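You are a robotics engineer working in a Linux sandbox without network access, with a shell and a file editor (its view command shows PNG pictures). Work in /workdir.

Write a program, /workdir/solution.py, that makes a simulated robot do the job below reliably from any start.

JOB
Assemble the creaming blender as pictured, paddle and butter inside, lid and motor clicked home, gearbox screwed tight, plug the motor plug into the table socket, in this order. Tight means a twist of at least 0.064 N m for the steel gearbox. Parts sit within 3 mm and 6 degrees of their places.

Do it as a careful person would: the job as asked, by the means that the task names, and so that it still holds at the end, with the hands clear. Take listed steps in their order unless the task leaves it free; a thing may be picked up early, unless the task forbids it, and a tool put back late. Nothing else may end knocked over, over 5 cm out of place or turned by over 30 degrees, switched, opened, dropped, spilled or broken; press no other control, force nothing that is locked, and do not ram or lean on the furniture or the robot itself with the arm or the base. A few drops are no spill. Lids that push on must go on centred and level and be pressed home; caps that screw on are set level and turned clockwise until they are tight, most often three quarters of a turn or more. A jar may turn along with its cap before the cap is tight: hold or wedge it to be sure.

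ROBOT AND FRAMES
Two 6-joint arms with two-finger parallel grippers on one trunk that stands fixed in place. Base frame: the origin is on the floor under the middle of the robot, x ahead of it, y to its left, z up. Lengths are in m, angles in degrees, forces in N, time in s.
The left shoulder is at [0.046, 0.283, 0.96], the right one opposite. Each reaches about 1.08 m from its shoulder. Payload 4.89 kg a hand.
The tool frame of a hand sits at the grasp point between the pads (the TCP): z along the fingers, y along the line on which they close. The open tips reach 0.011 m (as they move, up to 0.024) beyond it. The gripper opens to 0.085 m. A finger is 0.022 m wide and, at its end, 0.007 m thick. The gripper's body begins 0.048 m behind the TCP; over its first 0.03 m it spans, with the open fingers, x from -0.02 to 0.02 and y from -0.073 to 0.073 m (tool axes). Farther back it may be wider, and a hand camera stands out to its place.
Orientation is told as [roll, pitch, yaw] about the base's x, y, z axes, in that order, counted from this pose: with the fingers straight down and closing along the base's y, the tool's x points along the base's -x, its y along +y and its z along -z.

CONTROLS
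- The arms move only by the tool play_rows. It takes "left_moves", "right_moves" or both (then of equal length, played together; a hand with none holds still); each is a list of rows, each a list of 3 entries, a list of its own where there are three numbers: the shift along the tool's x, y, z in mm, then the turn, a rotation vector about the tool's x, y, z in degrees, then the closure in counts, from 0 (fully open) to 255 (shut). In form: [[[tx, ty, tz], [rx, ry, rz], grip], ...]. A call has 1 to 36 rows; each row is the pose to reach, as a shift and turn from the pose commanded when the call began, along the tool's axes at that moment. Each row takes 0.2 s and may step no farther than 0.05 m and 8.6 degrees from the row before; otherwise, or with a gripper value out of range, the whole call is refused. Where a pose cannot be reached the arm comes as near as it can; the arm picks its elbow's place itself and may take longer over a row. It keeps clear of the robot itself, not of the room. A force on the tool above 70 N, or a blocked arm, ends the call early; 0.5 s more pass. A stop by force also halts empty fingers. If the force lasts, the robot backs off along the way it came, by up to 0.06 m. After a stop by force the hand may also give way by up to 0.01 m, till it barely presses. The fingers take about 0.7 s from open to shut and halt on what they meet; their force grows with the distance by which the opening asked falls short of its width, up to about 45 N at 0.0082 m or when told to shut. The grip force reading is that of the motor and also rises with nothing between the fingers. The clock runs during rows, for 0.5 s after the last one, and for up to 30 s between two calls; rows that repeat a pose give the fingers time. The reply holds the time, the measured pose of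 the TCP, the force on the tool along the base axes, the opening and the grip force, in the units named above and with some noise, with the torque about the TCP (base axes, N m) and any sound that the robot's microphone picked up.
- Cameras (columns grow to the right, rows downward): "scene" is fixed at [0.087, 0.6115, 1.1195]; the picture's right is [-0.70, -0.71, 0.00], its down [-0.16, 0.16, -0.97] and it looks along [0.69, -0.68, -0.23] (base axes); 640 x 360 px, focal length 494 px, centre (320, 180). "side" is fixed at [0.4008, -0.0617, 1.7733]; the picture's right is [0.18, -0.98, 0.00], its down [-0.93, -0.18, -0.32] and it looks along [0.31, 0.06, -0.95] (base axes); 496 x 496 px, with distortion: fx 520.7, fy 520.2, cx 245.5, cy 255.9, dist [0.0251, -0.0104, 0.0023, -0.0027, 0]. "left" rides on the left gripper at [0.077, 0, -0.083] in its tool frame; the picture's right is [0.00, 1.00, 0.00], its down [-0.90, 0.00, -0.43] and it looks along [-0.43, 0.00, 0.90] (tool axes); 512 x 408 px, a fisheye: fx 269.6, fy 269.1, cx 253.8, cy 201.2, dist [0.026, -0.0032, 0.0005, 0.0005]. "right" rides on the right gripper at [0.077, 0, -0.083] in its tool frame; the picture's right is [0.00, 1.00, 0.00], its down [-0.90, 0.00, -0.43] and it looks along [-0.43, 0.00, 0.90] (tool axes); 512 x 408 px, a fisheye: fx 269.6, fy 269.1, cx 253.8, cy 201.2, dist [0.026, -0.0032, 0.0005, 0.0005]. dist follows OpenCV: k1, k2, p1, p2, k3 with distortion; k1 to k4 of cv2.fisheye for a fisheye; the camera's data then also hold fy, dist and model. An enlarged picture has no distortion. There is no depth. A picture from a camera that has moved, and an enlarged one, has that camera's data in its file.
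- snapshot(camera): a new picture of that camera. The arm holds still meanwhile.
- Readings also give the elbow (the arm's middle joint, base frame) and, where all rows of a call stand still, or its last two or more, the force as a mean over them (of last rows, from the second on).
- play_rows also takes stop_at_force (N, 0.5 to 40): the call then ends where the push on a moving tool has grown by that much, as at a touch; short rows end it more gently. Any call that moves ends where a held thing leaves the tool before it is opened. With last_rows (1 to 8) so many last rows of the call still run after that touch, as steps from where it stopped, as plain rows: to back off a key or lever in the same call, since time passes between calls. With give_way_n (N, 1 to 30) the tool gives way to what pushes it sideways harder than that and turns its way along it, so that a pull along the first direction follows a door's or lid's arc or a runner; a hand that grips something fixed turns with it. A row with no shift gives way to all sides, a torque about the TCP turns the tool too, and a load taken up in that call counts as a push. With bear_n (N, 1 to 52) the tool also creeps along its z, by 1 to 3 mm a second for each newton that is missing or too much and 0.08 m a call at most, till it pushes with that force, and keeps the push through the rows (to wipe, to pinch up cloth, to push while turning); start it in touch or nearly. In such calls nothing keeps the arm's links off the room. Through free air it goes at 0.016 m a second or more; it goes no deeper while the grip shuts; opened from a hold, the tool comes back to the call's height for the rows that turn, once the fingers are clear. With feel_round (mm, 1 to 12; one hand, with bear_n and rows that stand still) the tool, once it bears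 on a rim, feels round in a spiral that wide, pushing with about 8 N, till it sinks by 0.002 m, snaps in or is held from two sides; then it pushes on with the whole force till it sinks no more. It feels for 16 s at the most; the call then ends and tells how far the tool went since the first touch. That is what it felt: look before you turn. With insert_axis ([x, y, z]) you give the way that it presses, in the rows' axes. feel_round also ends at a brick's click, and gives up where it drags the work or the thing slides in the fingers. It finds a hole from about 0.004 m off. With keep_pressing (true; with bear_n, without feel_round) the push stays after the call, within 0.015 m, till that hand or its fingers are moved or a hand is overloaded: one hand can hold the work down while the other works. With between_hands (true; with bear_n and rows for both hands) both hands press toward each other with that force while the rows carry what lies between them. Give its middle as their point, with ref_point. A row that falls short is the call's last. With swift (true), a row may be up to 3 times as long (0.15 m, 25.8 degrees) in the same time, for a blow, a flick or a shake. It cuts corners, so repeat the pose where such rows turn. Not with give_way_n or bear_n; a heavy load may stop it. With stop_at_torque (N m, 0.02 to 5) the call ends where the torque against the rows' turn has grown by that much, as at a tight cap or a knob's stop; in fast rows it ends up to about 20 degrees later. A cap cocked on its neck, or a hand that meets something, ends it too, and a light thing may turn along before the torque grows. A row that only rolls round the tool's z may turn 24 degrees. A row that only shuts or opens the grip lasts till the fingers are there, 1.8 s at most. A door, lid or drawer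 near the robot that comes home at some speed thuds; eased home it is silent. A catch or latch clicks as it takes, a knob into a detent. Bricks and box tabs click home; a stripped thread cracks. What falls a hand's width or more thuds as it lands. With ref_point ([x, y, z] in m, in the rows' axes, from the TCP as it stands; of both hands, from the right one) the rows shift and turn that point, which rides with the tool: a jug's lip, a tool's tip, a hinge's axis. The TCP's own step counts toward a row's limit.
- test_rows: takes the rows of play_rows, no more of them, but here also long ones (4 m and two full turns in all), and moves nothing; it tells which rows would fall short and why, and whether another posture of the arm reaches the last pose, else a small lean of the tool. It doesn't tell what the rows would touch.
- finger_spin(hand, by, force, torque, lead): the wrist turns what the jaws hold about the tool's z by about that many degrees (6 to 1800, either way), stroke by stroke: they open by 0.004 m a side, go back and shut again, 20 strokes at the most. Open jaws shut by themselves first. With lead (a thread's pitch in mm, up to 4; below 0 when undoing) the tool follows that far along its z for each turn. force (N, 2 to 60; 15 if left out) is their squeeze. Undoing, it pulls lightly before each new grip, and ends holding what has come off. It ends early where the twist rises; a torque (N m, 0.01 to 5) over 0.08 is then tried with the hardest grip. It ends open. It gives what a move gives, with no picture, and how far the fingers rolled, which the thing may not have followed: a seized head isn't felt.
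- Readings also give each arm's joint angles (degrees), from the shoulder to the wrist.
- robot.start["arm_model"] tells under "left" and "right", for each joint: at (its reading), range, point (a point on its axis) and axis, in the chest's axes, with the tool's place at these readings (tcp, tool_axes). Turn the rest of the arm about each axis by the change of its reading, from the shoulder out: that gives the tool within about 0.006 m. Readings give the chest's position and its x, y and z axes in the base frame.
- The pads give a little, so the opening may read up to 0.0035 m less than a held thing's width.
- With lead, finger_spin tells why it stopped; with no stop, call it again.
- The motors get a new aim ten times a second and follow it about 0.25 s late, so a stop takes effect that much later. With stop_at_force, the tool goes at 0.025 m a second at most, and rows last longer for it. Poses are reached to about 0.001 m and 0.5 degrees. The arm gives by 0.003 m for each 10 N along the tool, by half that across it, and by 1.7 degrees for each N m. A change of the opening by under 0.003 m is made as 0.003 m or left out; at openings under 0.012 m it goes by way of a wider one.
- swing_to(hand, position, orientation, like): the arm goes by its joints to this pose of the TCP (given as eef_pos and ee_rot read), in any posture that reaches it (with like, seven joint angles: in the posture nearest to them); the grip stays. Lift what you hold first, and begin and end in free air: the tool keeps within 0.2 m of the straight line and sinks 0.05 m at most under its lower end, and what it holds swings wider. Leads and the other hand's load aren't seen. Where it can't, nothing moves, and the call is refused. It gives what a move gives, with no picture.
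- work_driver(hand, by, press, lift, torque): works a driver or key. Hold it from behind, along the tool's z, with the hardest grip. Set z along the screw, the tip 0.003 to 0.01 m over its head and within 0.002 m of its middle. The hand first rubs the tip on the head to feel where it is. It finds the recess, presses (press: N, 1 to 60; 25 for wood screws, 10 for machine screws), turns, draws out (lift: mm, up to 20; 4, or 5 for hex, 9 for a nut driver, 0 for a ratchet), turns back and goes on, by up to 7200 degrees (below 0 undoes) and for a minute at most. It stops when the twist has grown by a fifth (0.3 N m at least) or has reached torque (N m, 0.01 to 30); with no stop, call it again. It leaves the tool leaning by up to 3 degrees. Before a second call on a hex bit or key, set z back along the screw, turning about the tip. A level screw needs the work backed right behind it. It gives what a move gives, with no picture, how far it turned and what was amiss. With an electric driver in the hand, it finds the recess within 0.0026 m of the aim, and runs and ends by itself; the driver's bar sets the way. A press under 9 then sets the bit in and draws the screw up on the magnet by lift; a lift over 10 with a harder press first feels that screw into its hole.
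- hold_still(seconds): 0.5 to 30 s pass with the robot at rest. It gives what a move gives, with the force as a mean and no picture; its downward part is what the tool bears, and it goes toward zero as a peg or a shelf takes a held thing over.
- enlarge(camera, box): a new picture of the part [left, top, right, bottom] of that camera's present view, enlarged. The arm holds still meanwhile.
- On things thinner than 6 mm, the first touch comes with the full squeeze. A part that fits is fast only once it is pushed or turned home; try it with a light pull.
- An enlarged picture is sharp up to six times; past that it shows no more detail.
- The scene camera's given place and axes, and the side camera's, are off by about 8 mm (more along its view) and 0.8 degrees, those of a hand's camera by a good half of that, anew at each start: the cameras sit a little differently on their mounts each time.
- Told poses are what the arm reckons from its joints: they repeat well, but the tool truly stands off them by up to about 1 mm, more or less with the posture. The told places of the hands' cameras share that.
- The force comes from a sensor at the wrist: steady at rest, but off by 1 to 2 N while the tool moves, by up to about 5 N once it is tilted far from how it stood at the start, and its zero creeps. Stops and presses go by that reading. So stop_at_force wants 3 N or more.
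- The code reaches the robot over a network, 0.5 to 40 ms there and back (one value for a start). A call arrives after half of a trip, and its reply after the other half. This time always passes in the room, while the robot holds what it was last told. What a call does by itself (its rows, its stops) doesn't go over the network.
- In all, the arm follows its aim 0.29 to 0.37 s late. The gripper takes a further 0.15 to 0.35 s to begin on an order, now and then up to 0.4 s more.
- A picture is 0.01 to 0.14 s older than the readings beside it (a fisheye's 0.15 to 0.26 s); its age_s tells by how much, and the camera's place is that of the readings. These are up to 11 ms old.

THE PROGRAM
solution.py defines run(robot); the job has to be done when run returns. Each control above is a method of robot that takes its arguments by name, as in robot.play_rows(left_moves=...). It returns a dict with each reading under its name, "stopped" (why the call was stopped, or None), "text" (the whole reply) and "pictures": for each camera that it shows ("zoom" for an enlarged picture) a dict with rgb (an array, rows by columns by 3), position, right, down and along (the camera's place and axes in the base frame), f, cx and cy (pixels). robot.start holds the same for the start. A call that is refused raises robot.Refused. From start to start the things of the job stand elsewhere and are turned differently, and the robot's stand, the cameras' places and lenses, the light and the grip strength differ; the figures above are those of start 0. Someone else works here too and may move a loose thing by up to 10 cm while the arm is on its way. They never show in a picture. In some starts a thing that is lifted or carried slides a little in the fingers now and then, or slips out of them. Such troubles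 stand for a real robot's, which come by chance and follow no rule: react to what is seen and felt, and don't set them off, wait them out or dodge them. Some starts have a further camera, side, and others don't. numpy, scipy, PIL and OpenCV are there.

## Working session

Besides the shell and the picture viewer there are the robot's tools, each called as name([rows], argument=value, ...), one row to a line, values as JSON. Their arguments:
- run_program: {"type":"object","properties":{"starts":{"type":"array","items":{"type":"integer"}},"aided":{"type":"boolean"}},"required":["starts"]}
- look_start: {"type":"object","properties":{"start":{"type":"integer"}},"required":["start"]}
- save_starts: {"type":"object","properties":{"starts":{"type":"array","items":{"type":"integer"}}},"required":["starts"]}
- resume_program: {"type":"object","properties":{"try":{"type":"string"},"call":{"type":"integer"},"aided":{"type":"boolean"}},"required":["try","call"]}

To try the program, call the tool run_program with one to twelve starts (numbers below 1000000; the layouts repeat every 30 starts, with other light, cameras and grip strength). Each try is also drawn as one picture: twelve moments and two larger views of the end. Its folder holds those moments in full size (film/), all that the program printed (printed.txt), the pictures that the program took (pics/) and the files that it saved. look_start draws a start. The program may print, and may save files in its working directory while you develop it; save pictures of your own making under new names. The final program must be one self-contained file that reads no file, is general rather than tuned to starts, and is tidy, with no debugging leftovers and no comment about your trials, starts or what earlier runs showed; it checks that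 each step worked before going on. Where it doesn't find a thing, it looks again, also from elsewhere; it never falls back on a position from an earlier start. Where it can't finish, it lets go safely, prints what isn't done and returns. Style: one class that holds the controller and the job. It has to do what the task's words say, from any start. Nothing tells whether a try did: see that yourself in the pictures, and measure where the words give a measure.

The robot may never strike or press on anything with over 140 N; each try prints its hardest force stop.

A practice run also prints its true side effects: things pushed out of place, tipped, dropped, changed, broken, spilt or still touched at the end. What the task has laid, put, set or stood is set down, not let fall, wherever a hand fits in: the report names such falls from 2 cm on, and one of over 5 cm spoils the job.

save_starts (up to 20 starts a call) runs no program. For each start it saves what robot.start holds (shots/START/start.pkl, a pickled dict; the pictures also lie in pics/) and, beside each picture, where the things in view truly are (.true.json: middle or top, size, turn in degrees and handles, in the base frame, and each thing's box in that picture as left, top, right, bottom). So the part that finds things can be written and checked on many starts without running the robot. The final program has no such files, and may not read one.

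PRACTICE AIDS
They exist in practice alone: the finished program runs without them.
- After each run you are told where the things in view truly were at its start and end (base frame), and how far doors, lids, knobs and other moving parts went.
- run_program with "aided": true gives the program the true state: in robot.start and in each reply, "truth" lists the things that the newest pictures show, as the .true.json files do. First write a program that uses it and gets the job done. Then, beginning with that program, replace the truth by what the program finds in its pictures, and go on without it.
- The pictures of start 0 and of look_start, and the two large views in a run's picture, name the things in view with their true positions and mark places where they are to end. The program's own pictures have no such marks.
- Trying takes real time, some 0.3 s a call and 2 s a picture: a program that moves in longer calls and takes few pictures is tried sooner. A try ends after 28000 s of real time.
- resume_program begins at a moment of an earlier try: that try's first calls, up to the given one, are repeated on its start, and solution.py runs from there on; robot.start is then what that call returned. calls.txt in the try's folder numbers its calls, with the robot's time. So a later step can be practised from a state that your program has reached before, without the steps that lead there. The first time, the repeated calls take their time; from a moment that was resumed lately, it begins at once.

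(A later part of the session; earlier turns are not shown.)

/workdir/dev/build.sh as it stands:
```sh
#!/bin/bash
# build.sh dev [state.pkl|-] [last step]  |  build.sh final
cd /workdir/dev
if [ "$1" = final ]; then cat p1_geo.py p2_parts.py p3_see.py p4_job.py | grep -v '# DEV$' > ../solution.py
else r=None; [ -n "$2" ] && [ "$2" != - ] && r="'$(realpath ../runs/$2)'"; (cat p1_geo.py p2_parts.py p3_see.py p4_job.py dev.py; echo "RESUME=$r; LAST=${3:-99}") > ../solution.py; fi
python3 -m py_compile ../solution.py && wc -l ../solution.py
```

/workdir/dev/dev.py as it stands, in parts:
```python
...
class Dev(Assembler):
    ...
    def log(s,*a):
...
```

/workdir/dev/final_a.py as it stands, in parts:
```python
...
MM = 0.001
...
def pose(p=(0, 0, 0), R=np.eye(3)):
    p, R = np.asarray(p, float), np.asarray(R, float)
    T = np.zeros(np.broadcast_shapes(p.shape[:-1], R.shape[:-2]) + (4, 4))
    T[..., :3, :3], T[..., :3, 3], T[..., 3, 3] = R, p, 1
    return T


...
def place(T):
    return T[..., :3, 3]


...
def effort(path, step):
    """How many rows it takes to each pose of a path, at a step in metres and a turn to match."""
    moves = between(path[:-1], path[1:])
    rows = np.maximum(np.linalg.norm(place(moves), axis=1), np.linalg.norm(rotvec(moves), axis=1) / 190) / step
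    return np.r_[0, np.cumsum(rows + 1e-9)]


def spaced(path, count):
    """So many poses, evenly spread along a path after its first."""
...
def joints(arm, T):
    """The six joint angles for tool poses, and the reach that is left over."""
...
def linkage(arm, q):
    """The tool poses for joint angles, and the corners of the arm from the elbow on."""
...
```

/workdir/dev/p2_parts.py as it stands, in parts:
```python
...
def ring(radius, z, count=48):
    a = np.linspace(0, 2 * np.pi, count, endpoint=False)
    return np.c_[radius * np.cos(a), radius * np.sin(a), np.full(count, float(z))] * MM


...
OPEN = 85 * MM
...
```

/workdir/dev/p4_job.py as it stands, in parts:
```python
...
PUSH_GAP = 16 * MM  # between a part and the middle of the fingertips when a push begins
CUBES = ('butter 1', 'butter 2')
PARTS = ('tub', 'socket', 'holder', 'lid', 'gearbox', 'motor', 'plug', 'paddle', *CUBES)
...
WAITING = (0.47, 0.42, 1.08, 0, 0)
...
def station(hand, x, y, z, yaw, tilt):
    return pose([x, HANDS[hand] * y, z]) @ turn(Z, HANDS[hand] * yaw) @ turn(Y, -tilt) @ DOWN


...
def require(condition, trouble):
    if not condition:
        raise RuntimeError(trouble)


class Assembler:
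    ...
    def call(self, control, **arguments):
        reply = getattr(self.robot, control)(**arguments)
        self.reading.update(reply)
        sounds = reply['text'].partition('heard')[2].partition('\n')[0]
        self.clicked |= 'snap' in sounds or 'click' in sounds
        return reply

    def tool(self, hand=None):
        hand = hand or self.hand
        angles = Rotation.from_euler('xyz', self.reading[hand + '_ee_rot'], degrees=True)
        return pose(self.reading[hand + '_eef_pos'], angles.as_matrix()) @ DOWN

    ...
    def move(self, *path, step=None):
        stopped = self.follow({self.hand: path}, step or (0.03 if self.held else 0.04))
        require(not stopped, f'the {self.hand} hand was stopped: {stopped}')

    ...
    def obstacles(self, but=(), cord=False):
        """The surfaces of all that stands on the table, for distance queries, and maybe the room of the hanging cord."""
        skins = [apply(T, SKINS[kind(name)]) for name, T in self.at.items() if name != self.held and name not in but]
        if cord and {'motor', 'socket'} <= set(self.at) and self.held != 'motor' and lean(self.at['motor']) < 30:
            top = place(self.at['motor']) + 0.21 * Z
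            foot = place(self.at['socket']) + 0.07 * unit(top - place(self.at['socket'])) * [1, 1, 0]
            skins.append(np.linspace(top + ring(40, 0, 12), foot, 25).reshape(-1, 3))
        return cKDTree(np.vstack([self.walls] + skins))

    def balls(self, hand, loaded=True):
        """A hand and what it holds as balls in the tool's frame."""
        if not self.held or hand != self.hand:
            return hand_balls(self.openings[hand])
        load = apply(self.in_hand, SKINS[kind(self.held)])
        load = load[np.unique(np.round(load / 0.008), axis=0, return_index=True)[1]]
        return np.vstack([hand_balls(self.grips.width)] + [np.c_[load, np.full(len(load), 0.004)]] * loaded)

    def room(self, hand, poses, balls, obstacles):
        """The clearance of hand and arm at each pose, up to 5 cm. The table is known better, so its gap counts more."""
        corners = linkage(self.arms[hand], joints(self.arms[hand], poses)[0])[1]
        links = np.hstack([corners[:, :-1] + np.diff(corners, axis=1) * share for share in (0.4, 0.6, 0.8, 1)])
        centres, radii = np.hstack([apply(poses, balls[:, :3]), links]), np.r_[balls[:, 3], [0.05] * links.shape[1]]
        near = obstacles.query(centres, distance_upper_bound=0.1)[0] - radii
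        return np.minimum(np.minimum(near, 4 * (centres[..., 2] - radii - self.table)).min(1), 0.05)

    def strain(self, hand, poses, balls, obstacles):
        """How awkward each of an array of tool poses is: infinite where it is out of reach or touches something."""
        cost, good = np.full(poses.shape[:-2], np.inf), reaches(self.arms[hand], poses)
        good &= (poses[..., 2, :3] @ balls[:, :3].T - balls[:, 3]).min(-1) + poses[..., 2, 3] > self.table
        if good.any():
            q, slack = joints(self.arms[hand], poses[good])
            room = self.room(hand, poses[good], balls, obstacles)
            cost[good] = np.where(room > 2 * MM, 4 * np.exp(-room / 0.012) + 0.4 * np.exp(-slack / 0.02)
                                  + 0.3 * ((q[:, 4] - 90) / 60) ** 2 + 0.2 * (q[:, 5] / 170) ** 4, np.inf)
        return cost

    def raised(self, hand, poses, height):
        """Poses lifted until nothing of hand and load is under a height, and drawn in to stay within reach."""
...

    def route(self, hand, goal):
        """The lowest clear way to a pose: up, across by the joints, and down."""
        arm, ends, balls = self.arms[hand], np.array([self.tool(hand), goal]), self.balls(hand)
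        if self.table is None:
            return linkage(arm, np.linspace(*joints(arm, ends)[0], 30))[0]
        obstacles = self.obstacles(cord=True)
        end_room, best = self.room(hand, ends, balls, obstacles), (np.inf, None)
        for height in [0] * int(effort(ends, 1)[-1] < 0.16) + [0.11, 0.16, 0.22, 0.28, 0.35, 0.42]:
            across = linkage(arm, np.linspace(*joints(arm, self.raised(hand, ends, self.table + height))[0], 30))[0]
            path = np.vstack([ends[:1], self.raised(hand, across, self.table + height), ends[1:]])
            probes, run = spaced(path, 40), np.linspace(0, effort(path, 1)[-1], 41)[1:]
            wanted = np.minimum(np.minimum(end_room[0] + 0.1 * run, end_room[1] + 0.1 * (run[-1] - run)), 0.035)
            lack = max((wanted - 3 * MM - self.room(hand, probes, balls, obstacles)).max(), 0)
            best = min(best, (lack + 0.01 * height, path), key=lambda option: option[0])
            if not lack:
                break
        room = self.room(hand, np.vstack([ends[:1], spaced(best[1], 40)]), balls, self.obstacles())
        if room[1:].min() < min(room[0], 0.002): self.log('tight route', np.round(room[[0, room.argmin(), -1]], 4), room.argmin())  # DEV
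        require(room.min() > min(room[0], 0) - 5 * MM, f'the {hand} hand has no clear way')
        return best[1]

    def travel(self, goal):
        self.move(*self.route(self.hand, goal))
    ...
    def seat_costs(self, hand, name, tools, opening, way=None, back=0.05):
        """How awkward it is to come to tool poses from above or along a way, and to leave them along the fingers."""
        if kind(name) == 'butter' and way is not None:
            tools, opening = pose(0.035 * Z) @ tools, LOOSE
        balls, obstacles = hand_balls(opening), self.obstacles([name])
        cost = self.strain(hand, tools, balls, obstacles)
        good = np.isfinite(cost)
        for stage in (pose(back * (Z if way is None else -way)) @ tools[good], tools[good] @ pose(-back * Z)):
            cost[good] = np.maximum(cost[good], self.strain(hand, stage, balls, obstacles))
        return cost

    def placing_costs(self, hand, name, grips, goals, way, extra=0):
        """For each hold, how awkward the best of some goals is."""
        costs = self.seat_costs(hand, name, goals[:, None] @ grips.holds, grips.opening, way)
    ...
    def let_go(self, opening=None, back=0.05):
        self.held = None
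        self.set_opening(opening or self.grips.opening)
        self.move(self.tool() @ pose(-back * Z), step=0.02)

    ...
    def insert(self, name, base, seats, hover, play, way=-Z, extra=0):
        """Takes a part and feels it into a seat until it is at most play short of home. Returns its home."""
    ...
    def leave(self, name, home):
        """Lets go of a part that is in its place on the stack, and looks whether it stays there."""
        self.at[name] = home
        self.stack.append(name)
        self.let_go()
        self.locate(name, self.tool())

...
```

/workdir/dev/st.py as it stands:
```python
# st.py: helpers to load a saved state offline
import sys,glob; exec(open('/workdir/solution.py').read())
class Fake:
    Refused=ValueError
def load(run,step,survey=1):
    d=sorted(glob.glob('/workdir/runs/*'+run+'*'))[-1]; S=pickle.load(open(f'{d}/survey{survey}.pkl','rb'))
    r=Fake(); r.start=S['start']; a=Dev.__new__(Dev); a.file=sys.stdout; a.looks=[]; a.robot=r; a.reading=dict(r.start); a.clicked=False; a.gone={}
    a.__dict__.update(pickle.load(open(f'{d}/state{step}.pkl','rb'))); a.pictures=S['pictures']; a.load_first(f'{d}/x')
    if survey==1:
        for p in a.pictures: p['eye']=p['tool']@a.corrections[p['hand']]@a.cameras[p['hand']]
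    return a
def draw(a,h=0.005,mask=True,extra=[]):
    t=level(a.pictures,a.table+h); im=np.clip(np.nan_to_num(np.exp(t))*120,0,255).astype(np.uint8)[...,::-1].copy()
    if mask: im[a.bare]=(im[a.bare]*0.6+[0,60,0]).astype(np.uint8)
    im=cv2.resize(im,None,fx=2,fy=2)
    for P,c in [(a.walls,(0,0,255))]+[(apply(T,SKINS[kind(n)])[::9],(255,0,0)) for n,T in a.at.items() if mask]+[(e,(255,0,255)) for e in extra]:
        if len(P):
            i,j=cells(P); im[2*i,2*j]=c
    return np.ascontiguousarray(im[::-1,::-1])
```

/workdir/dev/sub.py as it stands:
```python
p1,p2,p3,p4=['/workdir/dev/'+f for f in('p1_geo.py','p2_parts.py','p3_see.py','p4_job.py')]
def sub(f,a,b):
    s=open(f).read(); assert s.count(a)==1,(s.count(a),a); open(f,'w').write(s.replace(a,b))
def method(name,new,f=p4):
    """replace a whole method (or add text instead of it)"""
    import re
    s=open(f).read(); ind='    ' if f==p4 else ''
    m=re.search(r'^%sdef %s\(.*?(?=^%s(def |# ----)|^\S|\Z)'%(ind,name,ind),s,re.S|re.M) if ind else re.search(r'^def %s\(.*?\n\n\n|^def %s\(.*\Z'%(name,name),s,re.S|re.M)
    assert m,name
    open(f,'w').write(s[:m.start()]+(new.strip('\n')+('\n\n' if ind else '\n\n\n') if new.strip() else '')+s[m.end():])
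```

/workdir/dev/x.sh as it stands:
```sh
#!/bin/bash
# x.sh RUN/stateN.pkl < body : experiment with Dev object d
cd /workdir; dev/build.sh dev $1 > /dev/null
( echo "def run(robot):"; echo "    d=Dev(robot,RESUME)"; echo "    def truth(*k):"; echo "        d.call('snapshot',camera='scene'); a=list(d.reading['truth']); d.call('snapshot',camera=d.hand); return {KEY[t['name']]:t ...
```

View /tmp/a.png

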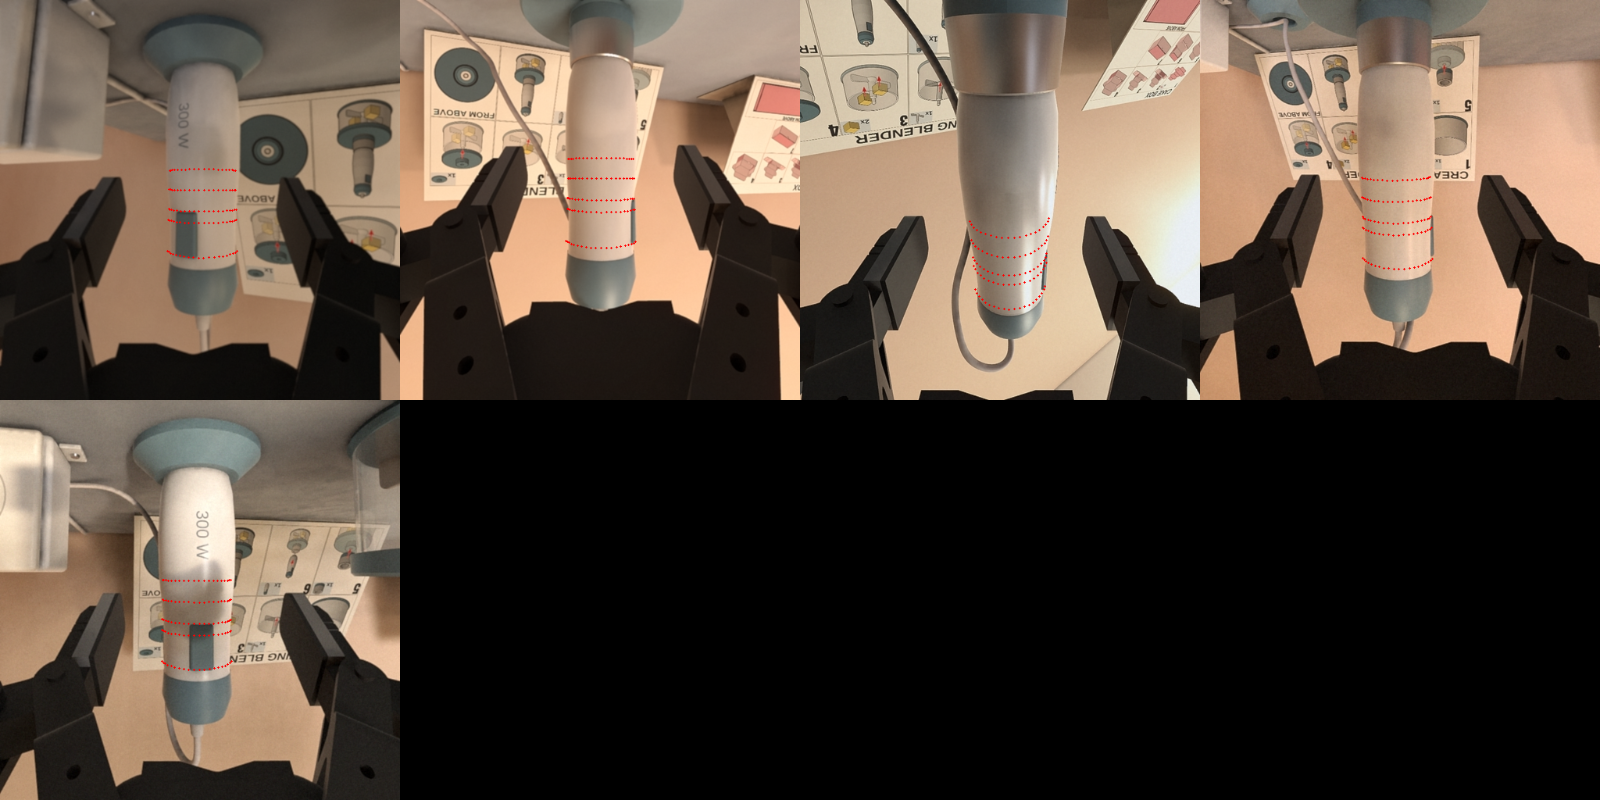

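```bash
cd /workdir; python3 dev/lk.py 034_start1076 167,180,187,190; cat > /tmp/r.py <<'E'
import sys; sys.path.insert(0,'/workdir/dev')
exec(open('/workdir/dev/st.py').read())
for run in ['034_start1076','034_start1048','034_start1070']:
    a=load(run,9); L=pickle.load(open(f'/workdir/runs/{run}/looks.pkl','rb'))
    l=[l for l in L if l['call']==a.calls][0]; T=l['pic']['tool']; hand=l['pic']['hand']
    a.tool=lambda h=None:T
    print(run,hand,place(T),T[:3,2],T[:3,0],np.round(joints(a.arms[hand],T)[0]),place(a.at['motor']),place(a.at['socket']))
    a.openings[hand]=OPEN
    P=np.vstack([[T],a.route(hand,station(hand,*WAITING))]); S=spaced(P,20)
    for s,r1,r2 in zip(S,a.room(hand,S,a.balls(hand),a.obstacles()),a.room(hand,S,a.balls(hand),a.obstacles(cord=True))): print(np.round(place(s),3),np.round(s[:3,2],2),np.round(s[:3,0],2),round(r1*1e3),round(r2*1e3))
E
python3 /tmp/r.py
```

```text
034_start1076 left [ 0.652  -0.0051  0.9685] [ 0.7915 -0.4478 -0.416 ] [-0.3542  0.2187 -0.9092] [ 23.  35. 113. 213.  84.  -4.] [ 0.6983 -0.0305  0.8607] [ 0.8343 -0.2447  0.7394]
[ 0.652 -0.005  1.004] [ 0.79 -0.45 -0.42] [-0.35  0.22 -0.91] 36 36
[ 0.652 -0.005  1.04 ] [ 0.79 -0.45 -0.42] [-0.35  0.22 -0.91] 40 29
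[ 0.652 -0.005  1.076] [ 0.79 -0.45 -0.42] [-0.35  0.22 -0.91] 50 23
[ 0.652 -0.005  1.112] [ 0.79 -0.45 -0.42] [-0.35  0.22 -0.91] 50 40
[ 0.653 -0.004  1.146] [ 0.79 -0.45 -0.42] [-0.36  0.22 -0.91] 50 50
[0.664 0.03  1.141] [ 0.78 -0.39 -0.49] [-0.42  0.24 -0.87] 50 50
[0.672 0.065 1.136] [ 0.77 -0.33 -0.55] [-0.49  0.26 -0.83] 50 50
[0.677 0.1   1.131] [ 0.74 -0.28 -0.61] [-0.55  0.26 -0.79] 50 50
[0.677 0.135 1.126] [ 0.71 -0.22 -0.67] [-0.62  0.27 -0.74] 50 50
[0.674 0.171 1.122] [ 0.67 -0.17 -0.72] [-0.68  0.26 -0.69] 50 50
[0.666 0.206 1.117] [ 0.62 -0.13 -0.78] [-0.74  0.25 -0.63] 50 50
[0.655 0.239 1.113] [ 0.56 -0.09 -0.82] [-0.79  0.23 -0.56] 50 50
[0.64  0.272 1.109] [ 0.5  -0.05 -0.87] [-0.84  0.21 -0.5 ] 50 50
[0.622 0.302 1.106] [ 0.43 -0.02 -0.9 ] [-0.89  0.18 -0.43] 50 50
[0.6   0.331 1.105] [ 0.36  0.   -0.93] [-0.92  0.15 -0.35] 50 50
[0.575 0.356 1.104] [ 0.28  0.02 -0.96] [-0.95  0.12 -0.27] 50 50
[0.547 0.379 1.103] [ 0.2   0.02 -0.98] [-0.98  0.09 -0.2 ] 50 50
[0.517 0.398 1.102] [ 0.12  0.02 -0.99] [-0.99  0.05 -0.12] 50 50
[0.485 0.414 1.101] [ 0.04  0.01 -1.  ] [-1.    0.02 -0.04] 50 50
[0.47 0.42 1.08] [ 0. -0. -1.] [-1.  0. -0.] 50 50
034_start1048 right [ 0.7187 -0.0087  0.9709] [ 0.8221  0.1511 -0.5489] [-0.5421 -0.0868 -0.8358] [ 26.  36. 100. 192. 103.  10.] [0.7651 0.0002 0.8605] [ 0.8346 -0.2441  0.74  ]
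[ 0.719 -0.009  1.006] [ 0.82  0.15 -0.55] [-0.54 -0.09 -0.84] 32 8
[ 0.719 -0.009  1.041] [ 0.82  0.15 -0.55] [-0.54 -0.09 -0.84] 37 12
[ 0.719 -0.009  1.077] [ 0.82  0.15 -0.55] [-0.54 -0.09 -0.84] 50 18
[ 0.719 -0.009  1.112] [ 0.82  0.15 -0.55] [-0.54 -0.09 -0.84] 50 36
[ 0.721 -0.028  1.127] [ 0.81  0.13 -0.58] [-0.57 -0.1  -0.82] 50 45
[ 0.724 -0.063  1.126] [ 0.78  0.09 -0.62] [-0.61 -0.12 -0.78] 50 42
[ 0.723 -0.099  1.125] [ 0.74  0.05 -0.67] [-0.66 -0.14 -0.74] 50 49
[ 0.719 -0.134  1.124] [ 0.7   0.02 -0.71] [-0.7  -0.15 -0.69] 50 50
[ 0.712 -0.168  1.122] [ 0.65 -0.01 -0.76] [-0.75 -0.15 -0.64] 50 50
[ 0.702 -0.202  1.12 ] [ 0.6  -0.04 -0.8 ] [-0.79 -0.15 -0.59] 50 50
[ 0.689 -0.234  1.118] [ 0.55 -0.06 -0.83] [-0.83 -0.15 -0.54] 50 50
[ 0.672 -0.266  1.116] [ 0.49 -0.08 -0.87] [-0.87 -0.14 -0.48] 50 50
[ 0.653 -0.295  1.113] [ 0.43 -0.09 -0.9 ] [-0.9  -0.13 -0.42] 50 50
[ 0.631 -0.322  1.111] [ 0.37 -0.1  -0.93] [-0.93 -0.11 -0.35] 50 50
[ 0.606 -0.347  1.109] [ 0.3  -0.1  -0.95] [-0.95 -0.1  -0.29] 50 50
[ 0.579 -0.369  1.106] [ 0.23 -0.09 -0.97] [-0.97 -0.08 -0.22] 50 50
[ 0.549 -0.388  1.105] [ 0.16 -0.07 -0.98] [-0.99 -0.05 -0.16] 50 50
[ 0.518 -0.404  1.103] [ 0.09 -0.05 -0.99] [-1.   -0.03 -0.09] 50 50
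[ 0.485 -0.416  1.101] [ 0.03 -0.02 -1.  ] [-1.   -0.01 -0.03] 50 50
[ 0.47 -0.42  1.08] [ 0. -0. -1.] [-1. -0. -0.] 50 50
034_start1070 left [0.7614 0.1038 0.9691] [ 0.8633 -0.1456 -0.4833] [-0.4762  0.0823 -0.8755] [ 16.  37. 104. 202.  96.   3.] [0.8117 0.0957 0.8611] [ 0.8341 -0.145   0.7391]
[0.765 0.127 0.976] [ 0.84 -0.12 -0.53] [-0.52  0.1  -0.85] 20 20
[0.766 0.151 0.983] [ 0.81 -0.09 -0.58] [-0.57  0.11 -0.81] 17 17
[0.764 0.175 0.99 ] [ 0.78 -0.06 -0.63] [-0.62  0.12 -0.78] 28 28
[0.76  0.199 0.996] [ 0.74 -0.03 -0.67] [-0.66  0.13 -0.74] 47 47
[0.754 0.222 1.003] [ 0.7  -0.01 -0.71] [-0.7   0.13 -0.7 ] 50 50
[0.745 0.245 1.009] [ 0.66  0.01 -0.75] [-0.74  0.13 -0.66] 50 50
[0.734 0.266 1.015] [ 0.62  0.03 -0.78] [-0.78  0.13 -0.61] 50 50
[0.721 0.287 1.021] [ 0.57  0.05 -0.82] [-0.82  0.13 -0.57] 50 50
[0.706 0.306 1.026] [ 0.53  0.06 -0.85] [-0.85  0.12 -0.52] 50 50
[0.69  0.324 1.032] [ 0.48  0.07 -0.87] [-0.87  0.11 -0.47] 50 50
[0.672 0.341 1.037] [ 0.43  0.07 -0.9 ] [-0.9   0.1  -0.42] 50 50
[0.653 0.356 1.042] [ 0.38  0.08 -0.92] [-0.92  0.09 -0.37] 50 50
[0.632 0.369 1.047] [ 0.33  0.08 -0.94] [-0.94  0.08 -0.33] 50 50
[0.611 0.381 1.052] [ 0.28  0.07 -0.96] [-0.96  0.07 -0.28] 50 50
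[0.589 0.392 1.057] [ 0.23  0.07 -0.97] [-0.97  0.06 -0.23] 50 50
[0.566 0.4   1.062] [ 0.19  0.06 -0.98] [-0.98  0.05 -0.18] 50 50
[0.543 0.408 1.067] [ 0.14  0.05 -0.99] [-0.99  0.03 -0.14] 50 50
[0.519 0.413 1.071] [ 0.09  0.03 -1.  ] [-1.    0.02 -0.09] 50 50
[0.494 0.417 1.076] [ 0.04  0.02 -1.  ] [-1.    0.01 -0.04] 50 50
[0.47 0.42 1.08] [ 0. -0. -1.] [-1.  0. -0.] 50 50
```

View /tmp/a.png

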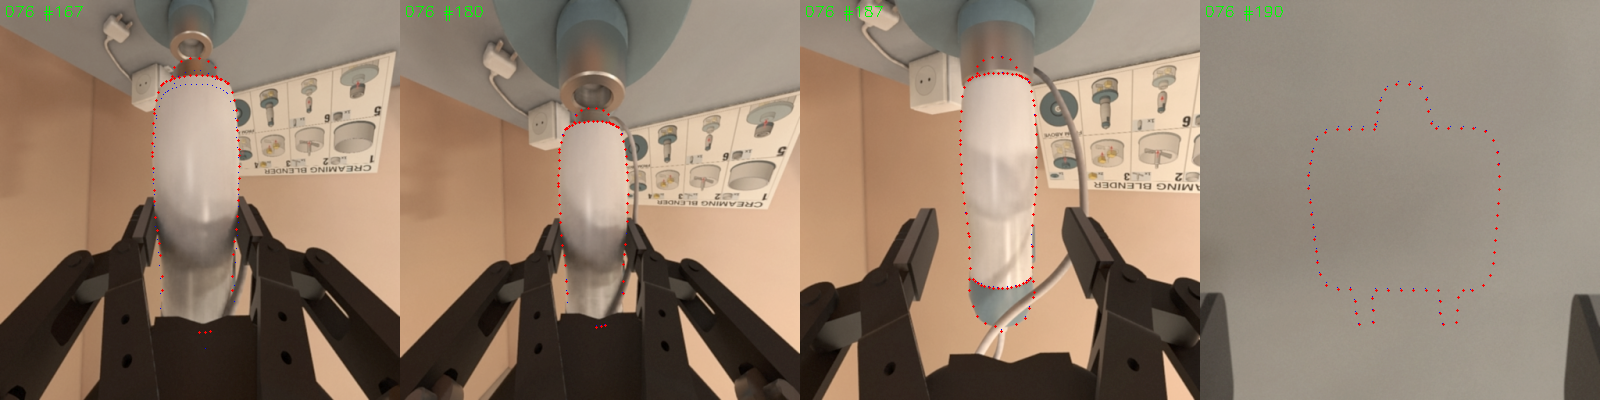

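```bash
cd /workdir; for r in 1048 1057 1070; do grep -B3 -A3 "tight route" runs/034_start$r/log.txt | cut -c1-150; echo; done
dev/x.sh 034_start1076/state9.pkl <<'E'
d.openings['left']=OPEN
P=spaced(np.vstack([[d.tool()],d.route('left',station('left',*WAITING))]),20)
for k in (0,1,2,3,4,6,8,10):
    d.move(P[k]); d.call('enlarge',camera='scene',box=[220,20,520,300]); print(k,d.reading['left_force'])
print('\n'*30)
E
```

```text
#160 309s measure motor q 0.55 moved [-0.6  0.  -0.6] [0. 0. 0.] ERR [0.1 0.2 0.5] tilt 0.0/0
#160 309s === step 9 plug the motor in
#160 309s grip plug 2.42 ('right', array([  2.,  39., 107., 166.,  87.,  -9.]), 20)
#160 309s tight route [ 0.0127 -0.0014  0.0391] 3
#162 312s measure plug q 0.14 moved [ 1.1 -3.5  0.7] [ 0.1 -0.1  4.1] ERR [-10.4  -7.5   1.1] tilt 0.2/90
#165 314s detect plug 4 [0.71 0.49 0.17 0.15] 2 0
#165 314s grip plug 2.52 ('right', array([ -4.,  42.,  95., 140.,  70., -80.]), 20)

#136 278s measure motor q 0.77 moved [-0.1 -0.2 -0.8] [ 0.3  0.3 -0.1] ERR [ 1.1 -0.6 -0.5] tilt 92.5/92
#139 285s grasp motor 0.0522 36.7
#140 287s lifted [0.5, -1.1, -5.0] [0.18, 0.07, 0.02] [ 0.76 -0.65 -0.05]
#140 287s tight route [-0.002  -0.0032  0.05  ] 1
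#142 292s held motor q 0.53 moved [0.5 0.3 0.3] [ 0.1 -1.1 -0.8] ERR [-0.2  0.7  0.4] tilt 1.4/1
#144 295s measure gearbox q 0.66 moved [ 2.1 -1.4 -0.1] [0. 0. 0.] ERR [-0.3  0.4 -0.7] tilt 0.0/0
#146 297s held motor q 0.57 moved [-0.3  0.3 -0.4] [ 0.  -0.6 -0.1] ERR [-0.1  0.1  0.8] tilt 0.5/1

#187 389s measure motor q 0.55 moved [ 0.3 -0.   1.2] [ 0. -0.  0.] ERR [1.7 0.7 1.1] tilt 0.0/0
#187 389s === step 9 plug the motor in
#187 389s grip plug 2.53 ('left', array([ 33.,  52.,  79., 147., 102.,  36.]), 20)
#187 389s tight route [ 0.0153 -0.0013  0.0391] 5
#189 392s measure plug q 0.77 moved [1.2 0.5 0.8] [0.1 0.5 1.9] ERR [0.8 0.9 0.3] tilt 0.5/90
#192 398s grasp plug 0.036 42.7
#193 400s lifted [-0.1, -0.8, -0.1] [0.09, -0.01, -0.02] [ 0.01 -0.    1.  ]
```

resume_program(try="034_start1076", call=187, aided=true)

```text
start 1076: the program ran to its end; ended at 395 s after 16 calls; force stops 0; side effects: none; picture: runs/035_start1076/film.png
truly, at the start (base frame, m): round creaming tub middle [0.7, -0.03, 0.782], turned 15.0 degrees; creaming paddle middle [0.75, 0.122, 0.786], turned 60.0 degrees; butter cube middle [0.643, 0.187, 0.757], turned -73.0 degrees; butter cube middle [0.654, 0.134, 0.757], turned -82.0 degrees; creaming tub lid middle [0.897, 0.284, 0.757], turned -59.0 degrees; steel gearbox middle [0.826, -0.005, 0.763], turned -87.0 degrees; blender motor middle [0.945, 0.006, 0.765], turned -138.0 degrees; motor plug middle [0.697, -0.18, 0.749], turned -90.0 degrees; table socket middle [0.846, -0.245, 0.784], turned -90.0 degrees; butter plate middle [0.648, 0.16, 0.744], turned -78.0 degrees; brownie middle [0.73, 0.38, 0.752], turned -96.0 degrees; motor cord middle [0.817, -0.172, 0.756]
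truly, at the end (base frame, m): round creaming tub middle [0.718, 0.11, 0.817], turned -2.0 degrees; creaming paddle middle [0.716, 0.131, 0.811], turned -112.0 degrees; butter cube middle [0.724, 0.125, 0.774], turned 7.0 degrees; butter cube middle [0.692, 0.128, 0.774], turned -3.0 degrees; creaming tub lid middle [0.714, 0.158, 0.806], turned 47.0 degrees; steel gearbox middle [0.712, 0.178, 0.801], turned -150.0 degrees; blender motor middle [0.704, 0.276, 0.778], turned -170.0 degrees; motor plug middle [0.863, -0.322, 0.751], turned 130.0 degrees; table socket middle [0.846, -0.245, 0.784], turned -90.0 degrees; butter plate middle [0.648, 0.16, 0.744], turned -78.0 degrees; motor cord middle [0.77, 0.092, 0.746]; brownie middle [0.73, 0.38, 0.752], turned -96.0 degrees
truly, parts that move: pink cake box right inner wall turns from 90 (shut) to 0 (open) degrees: 0 at the start, 0 to 0 on the way, 0 at the end; pink cake box right wall top turns from 90 (shut) to 0 (open) degrees: -0 at the start, -0 to -0 on the way, -0 at the end; pink cake box right outer wall turns from 90 (shut) to 0 (open) degrees: -0 at the start, -0 to -0 on the way, -0 at the end; pink cake box right front ear turns from 90 (shut) to 0 (open) degrees: -0 at the start, -0 to -0 on the way, -0 at the end; pink cake box right back ear turns from 90 (shut) to 0 (open) degrees: 0 at the start, 0 to 0 on the way, 0 at the end; pink cake box right lid wing turns from 90 (shut) to 0 (open) degrees: 0 at the start, 0 to 0 on the way, 0 at the end
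0 [-1.7, 1.8, 2.0]
1 [-1.8, 1.3, 1.6]
2 [-1.8, 1.4, 1.5]
3 [-1.6, 1.6, 1.8]
4 [-1.8, 0.7, 1.5]
6 [-1.6, -0.2, 0.2]
8 [-1.3, 0.0, 0.7]
10 [-0.8, 0.6, 1.0]
```

```bash
cd /workdir; cat dev/m.py; python3 dev/m.py 035_start1076 '*zoom*' 4 400 380 -8:
```

```text
import sys,glob,cv2,numpy as np
# montage: m.py rundir pattern cols size
d=sys.argv[1]; 
if d=='last': d=sorted(glob.glob('/workdir/runs/*'))[-1]
elif not d.startswith('/'): d=glob.glob('/workdir/runs/'+d+'*')[0]
fs=sorted(sum([glob.glob(d+'/pics/'+p+'.png') for p in sys.argv[2].split(',')],[])); fs=[f for f in fs if '/000_' not in f]
cols=int(sys.argv[3]); w=int(sys.argv[4]); hh=int(sys.argv[5]) if len(sys.argv)>5 else w*4//5
if len(sys.argv)>6: fs=eval('fs['+sys.argv[6]+']')
ims=[]
for f in fs:
    im=cv2.imread(f); s=min(w/im.shape[1],hh/im.shape[0]); im=cv2.resize(im,None,fx=s,fy=s,interpolation=cv2.INTER_AREA)
    o=np.zeros((hh,w,3),np.uint8); o[:im.shape[0],:im.shape[1]]=im[:hh,:w]; cv2.putText(o,f.split('/')[-1][:-4],(3,14),0,0.5,(0,255,0),1); ims.append(o)
while len(ims)%cols: ims.append(ims[0]*0)
cv2.imwrite('/tmp/a.png',np.vstack([np.hstack(ims[i:i+cols]) for i in range(0,len(ims),cols)])); print(len(fs))
8
```

View /tmp/a.png

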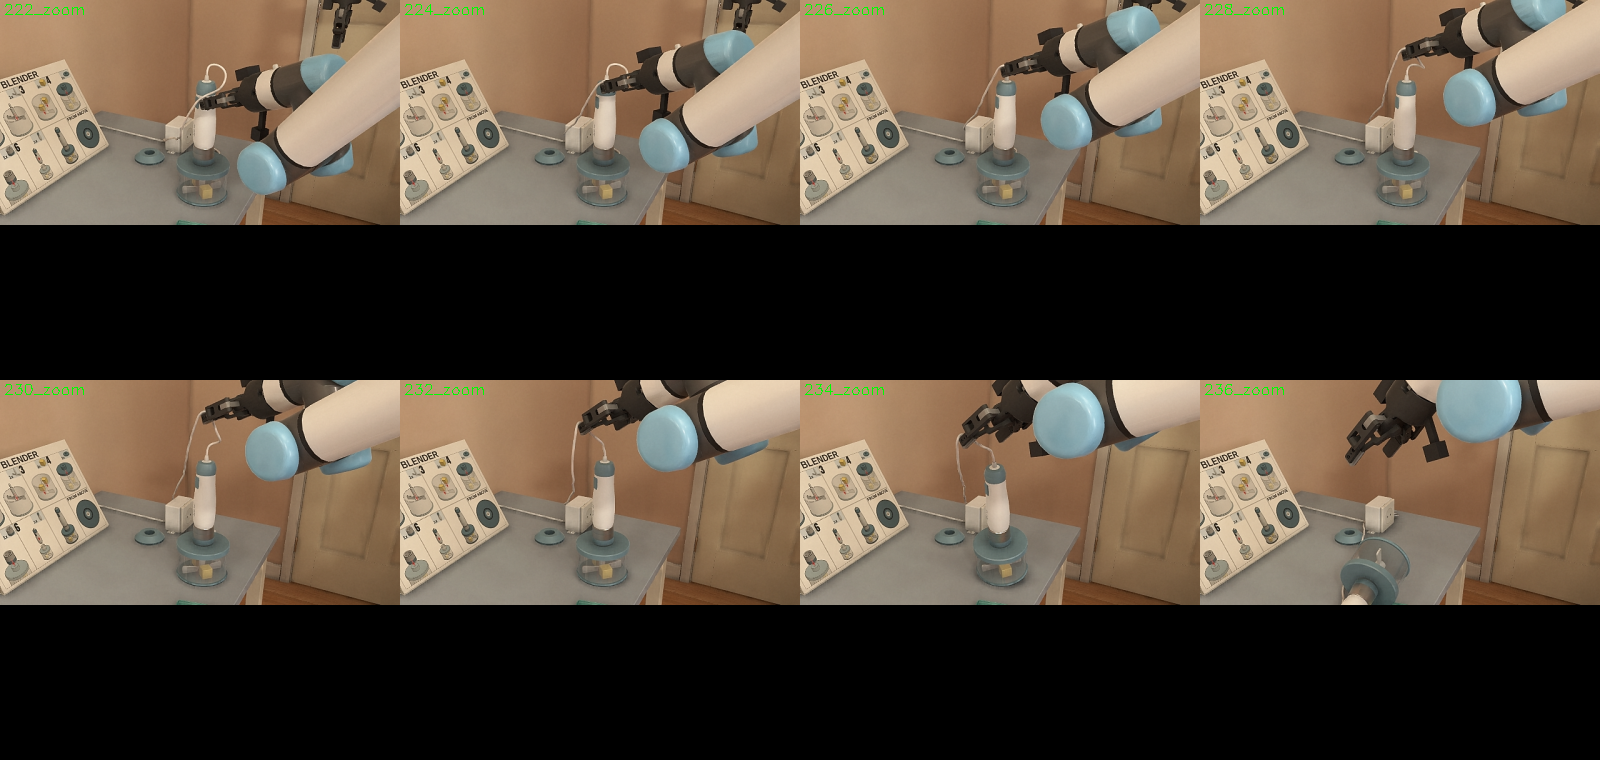

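```bash
cd /workdir; python3 - <<'E'
exec(open('/workdir/dev/sub.py').read())
sub(p4,"CUBES = (","CORD_GAP = 0.16  # how far the fingers draw back from the upright motor, so that its cord slides off them\nCUBES = (")
sub(p4,"skins.append(np.linspace(top + ring(40, 0, 12), foot, 25).reshape(-1, 3))","skins += [np.linspace(top + ring(50, 0, 16), end, 25).reshape(-1, 3) for end in (foot, top - 0.15 * Z + ring(50, 0, 16))]" if False else "skins.append(np.linspace(top + ring(55, 0, 16), foot, 25).reshape(-1, 3))")
method('route','''
    def route(self, hand, goal):
        """The lowest clear way to a pose: up, across by the joints, and down."""
        arm, ends, balls = self.arms[hand], np.array([self.tool(hand), goal]), self.balls(hand)
        if self.table is None:
            return linkage(arm, np.linspace(*joints(arm, ends)[0], 30))[0]
        solid, with_cord, best = self.obstacles(), self.obstacles(cord=True), (np.inf, None, None)
        for height in [0] * int(effort(ends, 1)[-1] < 0.16) + [0.11, 0.16, 0.22, 0.28, 0.35, 0.42]:
            across = linkage(arm, np.linspace(*joints(arm, self.raised(hand, ends, self.table + height))[0], 30))[0]
            path = np.vstack([ends[:1], self.raised(hand, across, self.table + height), ends[1:]])
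            probes, run = np.vstack([ends[:1], spaced(path, 40)]), np.linspace(0, effort(path, 1)[-1], 41)
            rooms = np.array([self.room(hand, probes, balls, obstacles) for obstacles in (solid, with_cord)])
            wanted = np.minimum(np.minimum(rooms[:, :1] + 0.1 * run, rooms[:, -1:] + 0.1 * run[::-1]), 0.035)
            lack = np.maximum(wanted - 3 * MM - rooms, 0).max(1) @ [3, 1]
            best = min(best, (lack + 0.01 * height, path, rooms[0]), key=lambda option: option[0])
            if not lack:
                break
        _, path, room = best
        if room[1:].min() < min(room[0], room[-1], 0.015) - 0.002 or best[0] > 0.02: self.log('tight route', np.round(room[[0, room.argmin(), -1]], 4), room.argmin(), round(best[0], 3))  # DEV
        require(room.min() > min(room[0], 0) - 5 * MM, f'the {hand} hand has no clear way')
        return path
''')
sub(p4,"""                                  + 0.3 * ((q[:, 4] - 90) / 60) ** 2 + 0.2 * (q[:, 5] / 170) ** 4, np.inf)""",
"""                                  + 0.3 * (q[:, 0] / 50) ** 2 + 0.3 * ((q[:, 4] - 90) / 60) ** 2
                                  + 0.2 * (q[:, 5] / 170) ** 4, np.inf)""")
sub(p4,"""        good = np.isfinite(cost)
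        for stage in (pose(back * (Z if way is None else -way)) @ tools[good], tools[good] @ pose(-back * Z)):
            cost[good] = np.maximum(cost[good], self.strain(hand, stage, balls, obstacles))
""","""        good = np.isfinite(cost)
        stages = [pose(back * (Z if way is None else -way)) @ tools[good], tools[good] @ pose(-back * Z)]
        if name == 'motor' and way is not None:
            stages.append(tools[good] @ pose(-CORD_GAP * Z))
        for stage in stages:
            cost[good] = np.maximum(cost[good], self.strain(hand, stage, balls, obstacles))
""")
sub(p4,"""        self.stack.append(name)
        self.let_go()
""","""        self.stack.append(name)
        self.let_go(back=CORD_GAP if name == 'motor' else 0.05)
""")
E
dev/x.sh 034_start1076/state9.pkl <<'E'
shot=lambda:d.call('enlarge',camera='scene',box=[220,20,520,300])
for k in range(3):
    d.move(d.tool()@pose(-0.0367*Z),step=0.02); shot()
d.call('snapshot',camera='left')
d.openings['left']=OPEN
P=spaced(np.vstack([[d.tool()],d.route('left',station('left',*WAITING))]),20)
for k in (2,5,8,19):
    d.move(*P[max(k-3,0):k+1]); shot()
print('\n'*30)
E
```

```text
(no output)
```

resume_program(try="034_start1076", call=187, aided=true)

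```text
start 1076: the program ran to its end; ended at 395 s after 15 calls; force stops 0; side effects: none; picture: runs/036_start1076/film.png
truly, at the start (base frame, m): round creaming tub middle [0.7, -0.03, 0.782], turned 15.0 degrees; creaming paddle middle [0.75, 0.122, 0.786], turned 60.0 degrees; butter cube middle [0.643, 0.187, 0.757], turned -73.0 degrees; butter cube middle [0.654, 0.134, 0.757], turned -82.0 degrees; creaming tub lid middle [0.897, 0.284, 0.757], turned -59.0 degrees; steel gearbox middle [0.826, -0.005, 0.763], turned -87.0 degrees; blender motor middle [0.945, 0.006, 0.765], turned -138.0 degrees; motor plug middle [0.697, -0.18, 0.749], turned -90.0 degrees; table socket middle [0.846, -0.245, 0.784], turned -90.0 degrees; butter plate middle [0.648, 0.16, 0.744], turned -78.0 degrees; brownie middle [0.73, 0.38, 0.752], turned -96.0 degrees; motor cord middle [0.817, -0.172, 0.756]
truly, at the end (base frame, m): round creaming tub middle [0.698, -0.03, 0.782], turned 10.0 degrees; creaming paddle middle [0.698, -0.031, 0.792], turned 44.0 degrees; butter cube middle [0.717, -0.051, 0.759], turned -45.0 degrees; butter cube middle [0.679, -0.011, 0.759], turned 44.0 degrees; creaming tub lid middle [0.698, -0.03, 0.832], turned -93.0 degrees; steel gearbox middle [0.698, -0.03, 0.852], turned 98.0 degrees; blender motor middle [0.698, -0.03, 0.954], turned 140.0 degrees; motor plug middle [0.722, -0.193, 0.749], turned 10.0 degrees; table socket middle [0.846, -0.245, 0.784], turned -90.0 degrees; pink cake box right front ear middle [0.661, 0.551, 0.741], turned to -0.0 degrees (shut 90.0, open 0.0); brownie middle [0.73, 0.38, 0.752], turned -96.0 degrees; pink cake box right inner wall middle [0.733, 0.474, 0.741],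 turned to 0.0 degrees (shut 90.0, open 0.0); pink cake box right wall top middle [0.733, 0.505, 0.741], turned to -0.0 degrees (shut 90.0, open 0.0); pink cake box right outer wall middle [0.733, 0.537, 0.741], turned to -0.0 degrees (shut 90.0, open 0.0)
truly, parts that move: pink cake box right inner wall turns from 90 (shut) to 0 (open) degrees: 0 at the start, 0 to 0 on the way, 0 at the end; pink cake box right wall top turns from 90 (shut) to 0 (open) degrees: -0 at the start, -0 to -0 on the way, -0 at the end; pink cake box right front ear turns from 90 (shut) to 0 (open) degrees: -0 at the start, -0 to -0 on the way, -0 at the end; pink cake box right outer wall turns from 90 (shut) to 0 (open) degrees: -0 at the start, -0 to -0 on the way, -0 at the end
```

```bash
cd /workdir; python3 dev/m.py 036_start1076 '*zoom*,*left*' 4 400 300 -8:
```

```text
8
```

View /tmp/a.png

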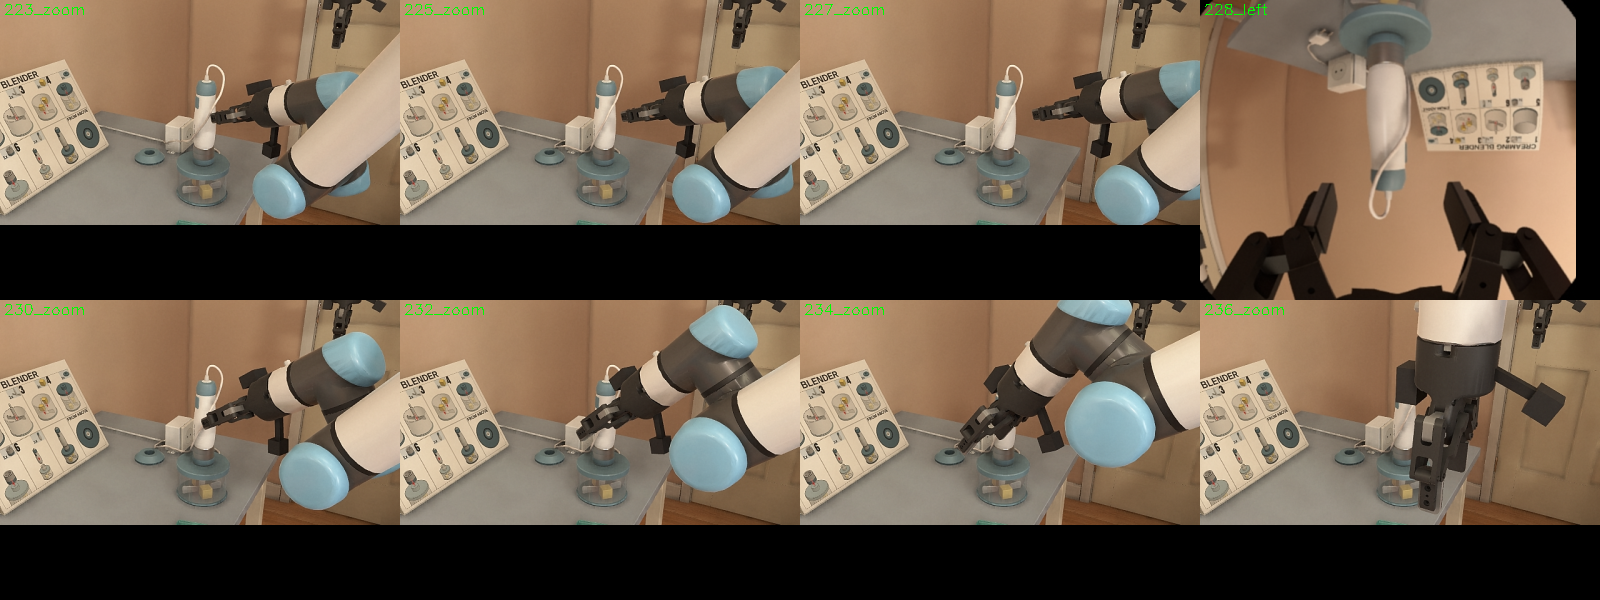

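```bash
cd /workdir; grep -B2 DROP runs/*/log.txt | grep -v '^--' | grep -E "DROP|grasp|lifted|reply" | sed -E 's/runs\///; s/\/log.txt.//; s/reply .*row ([0-9]+).*/row \1/' | cut -c1-100 | grep -E "DROP" ; cat dev/p1_geo.py dev/p2_parts.py dev/p3_see.py dev/p4_job.py | grep -v '# DEV$' | awk 'length>120{print NR": "length": "$0}'
```

```text
014_start68#147 295s    DROP motor [0.717 0.084 0.822]
014_start70#118 236s    DROP gearbox [0.848 0.248 0.827]
015_start78#114 212s    DROP gearbox [0.863 0.072 1.013]
018_start86#110 234s    DROP gearbox [ 0.789 -0.023  0.899]
018_start86#165 358s    DROP motor [0.952 0.    0.821]
024_start91#131 257s    DROP motor [0.677 0.05  0.822]
032_start1042#87 170s    DROP lid [0.914 0.132 0.909]
032_start1057#88 185s    DROP lid [0.926 0.222 0.828]
032_start1070#120 252s    DROP lid [0.885 0.403 0.828]
032_start1070#197 423s    DROP motor [ 0.68  -0.247  0.931]
034_start1076#140 290s    DROP motor [0.942 0.007 0.821]
206: 126:               marks=[(ring(5.5, 34, 32), -1), (ring(19.6, 34), 0), (ring(62.6, 0)[::-1], -1), (ring(12.3, 10, 24)[::-1], 0)]),
211: 121:                 + turned((22.6, 15), (25.5, 27), (27, 55), (26, 87), (22.4, 120.5), (22.2, 147), (23.5, 161), (19, 174)),
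330: 122:     plug=FITTING['plug']._replace(holds=(grips((-2, 0, 3), 6, 36, LEANS)[:, None] @ turn(Z, [0, 180])).reshape(-1, 4, 4)),
820: 121:         """The surfaces of all that stands on the table, for distance queries, and maybe the room of the hanging cord."""
1203: 121:         """Picks a part up so that it can go to one of the poses that goals() gives. Tells whether a grip allows that."""
1240: 123:         rests = dict(motor=ROUND[::2] @ RESTS['motor'][1][0], plug=ROUND[::2], paddle=ROUND[:18:3]).get(name, pose()[None])
1303: 123:                 self.put(name, pose((place(self.tool()) - place(start)) * [1, 1, 0] - 0.008 * unit(shift)) @ self.at[name])
1319: 127:         poses = (pose(np.add(OFFERS, self.table * Z))[:, None] @ pose(R=Rotation.random(500, 0).as_matrix())).reshape(-1, 4, 4)
1510: 123:         self.leave_loose('gearbox', pose(3 * MM * Z) @ self.insert('gearbox', 'tub', self.seats('gearbox'), 0.045, 6 * MM))
1516: 124:             free = self.seat_costs(hand, 'gearbox', self.at['gearbox'] @ holds, FITTING['gearbox'].opening, back=back) < 2.5
1518: 123:             best = max(best, (max(runs) + 0.5 * (hand == self.hand), hand, holds[np.argmax(runs)]), key=lambda run: run[0])
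1585: 125:                  ('click the lid on', lambda: self.click_on('lid', 0.035, 4 * MM)), ('set the gearbox on', self.set_gearbox),
1586: 138:                  ('screw the gearbox tight', self.tighten_gearbox), ('click the motor in', lambda: self.click_on('motor', 0.028, 6 * MM)),
1596: 125:         print('Not done: ' + '; '.join(label for label, _ in steps) if steps else 'The blender is assembled and plugged in.')
```

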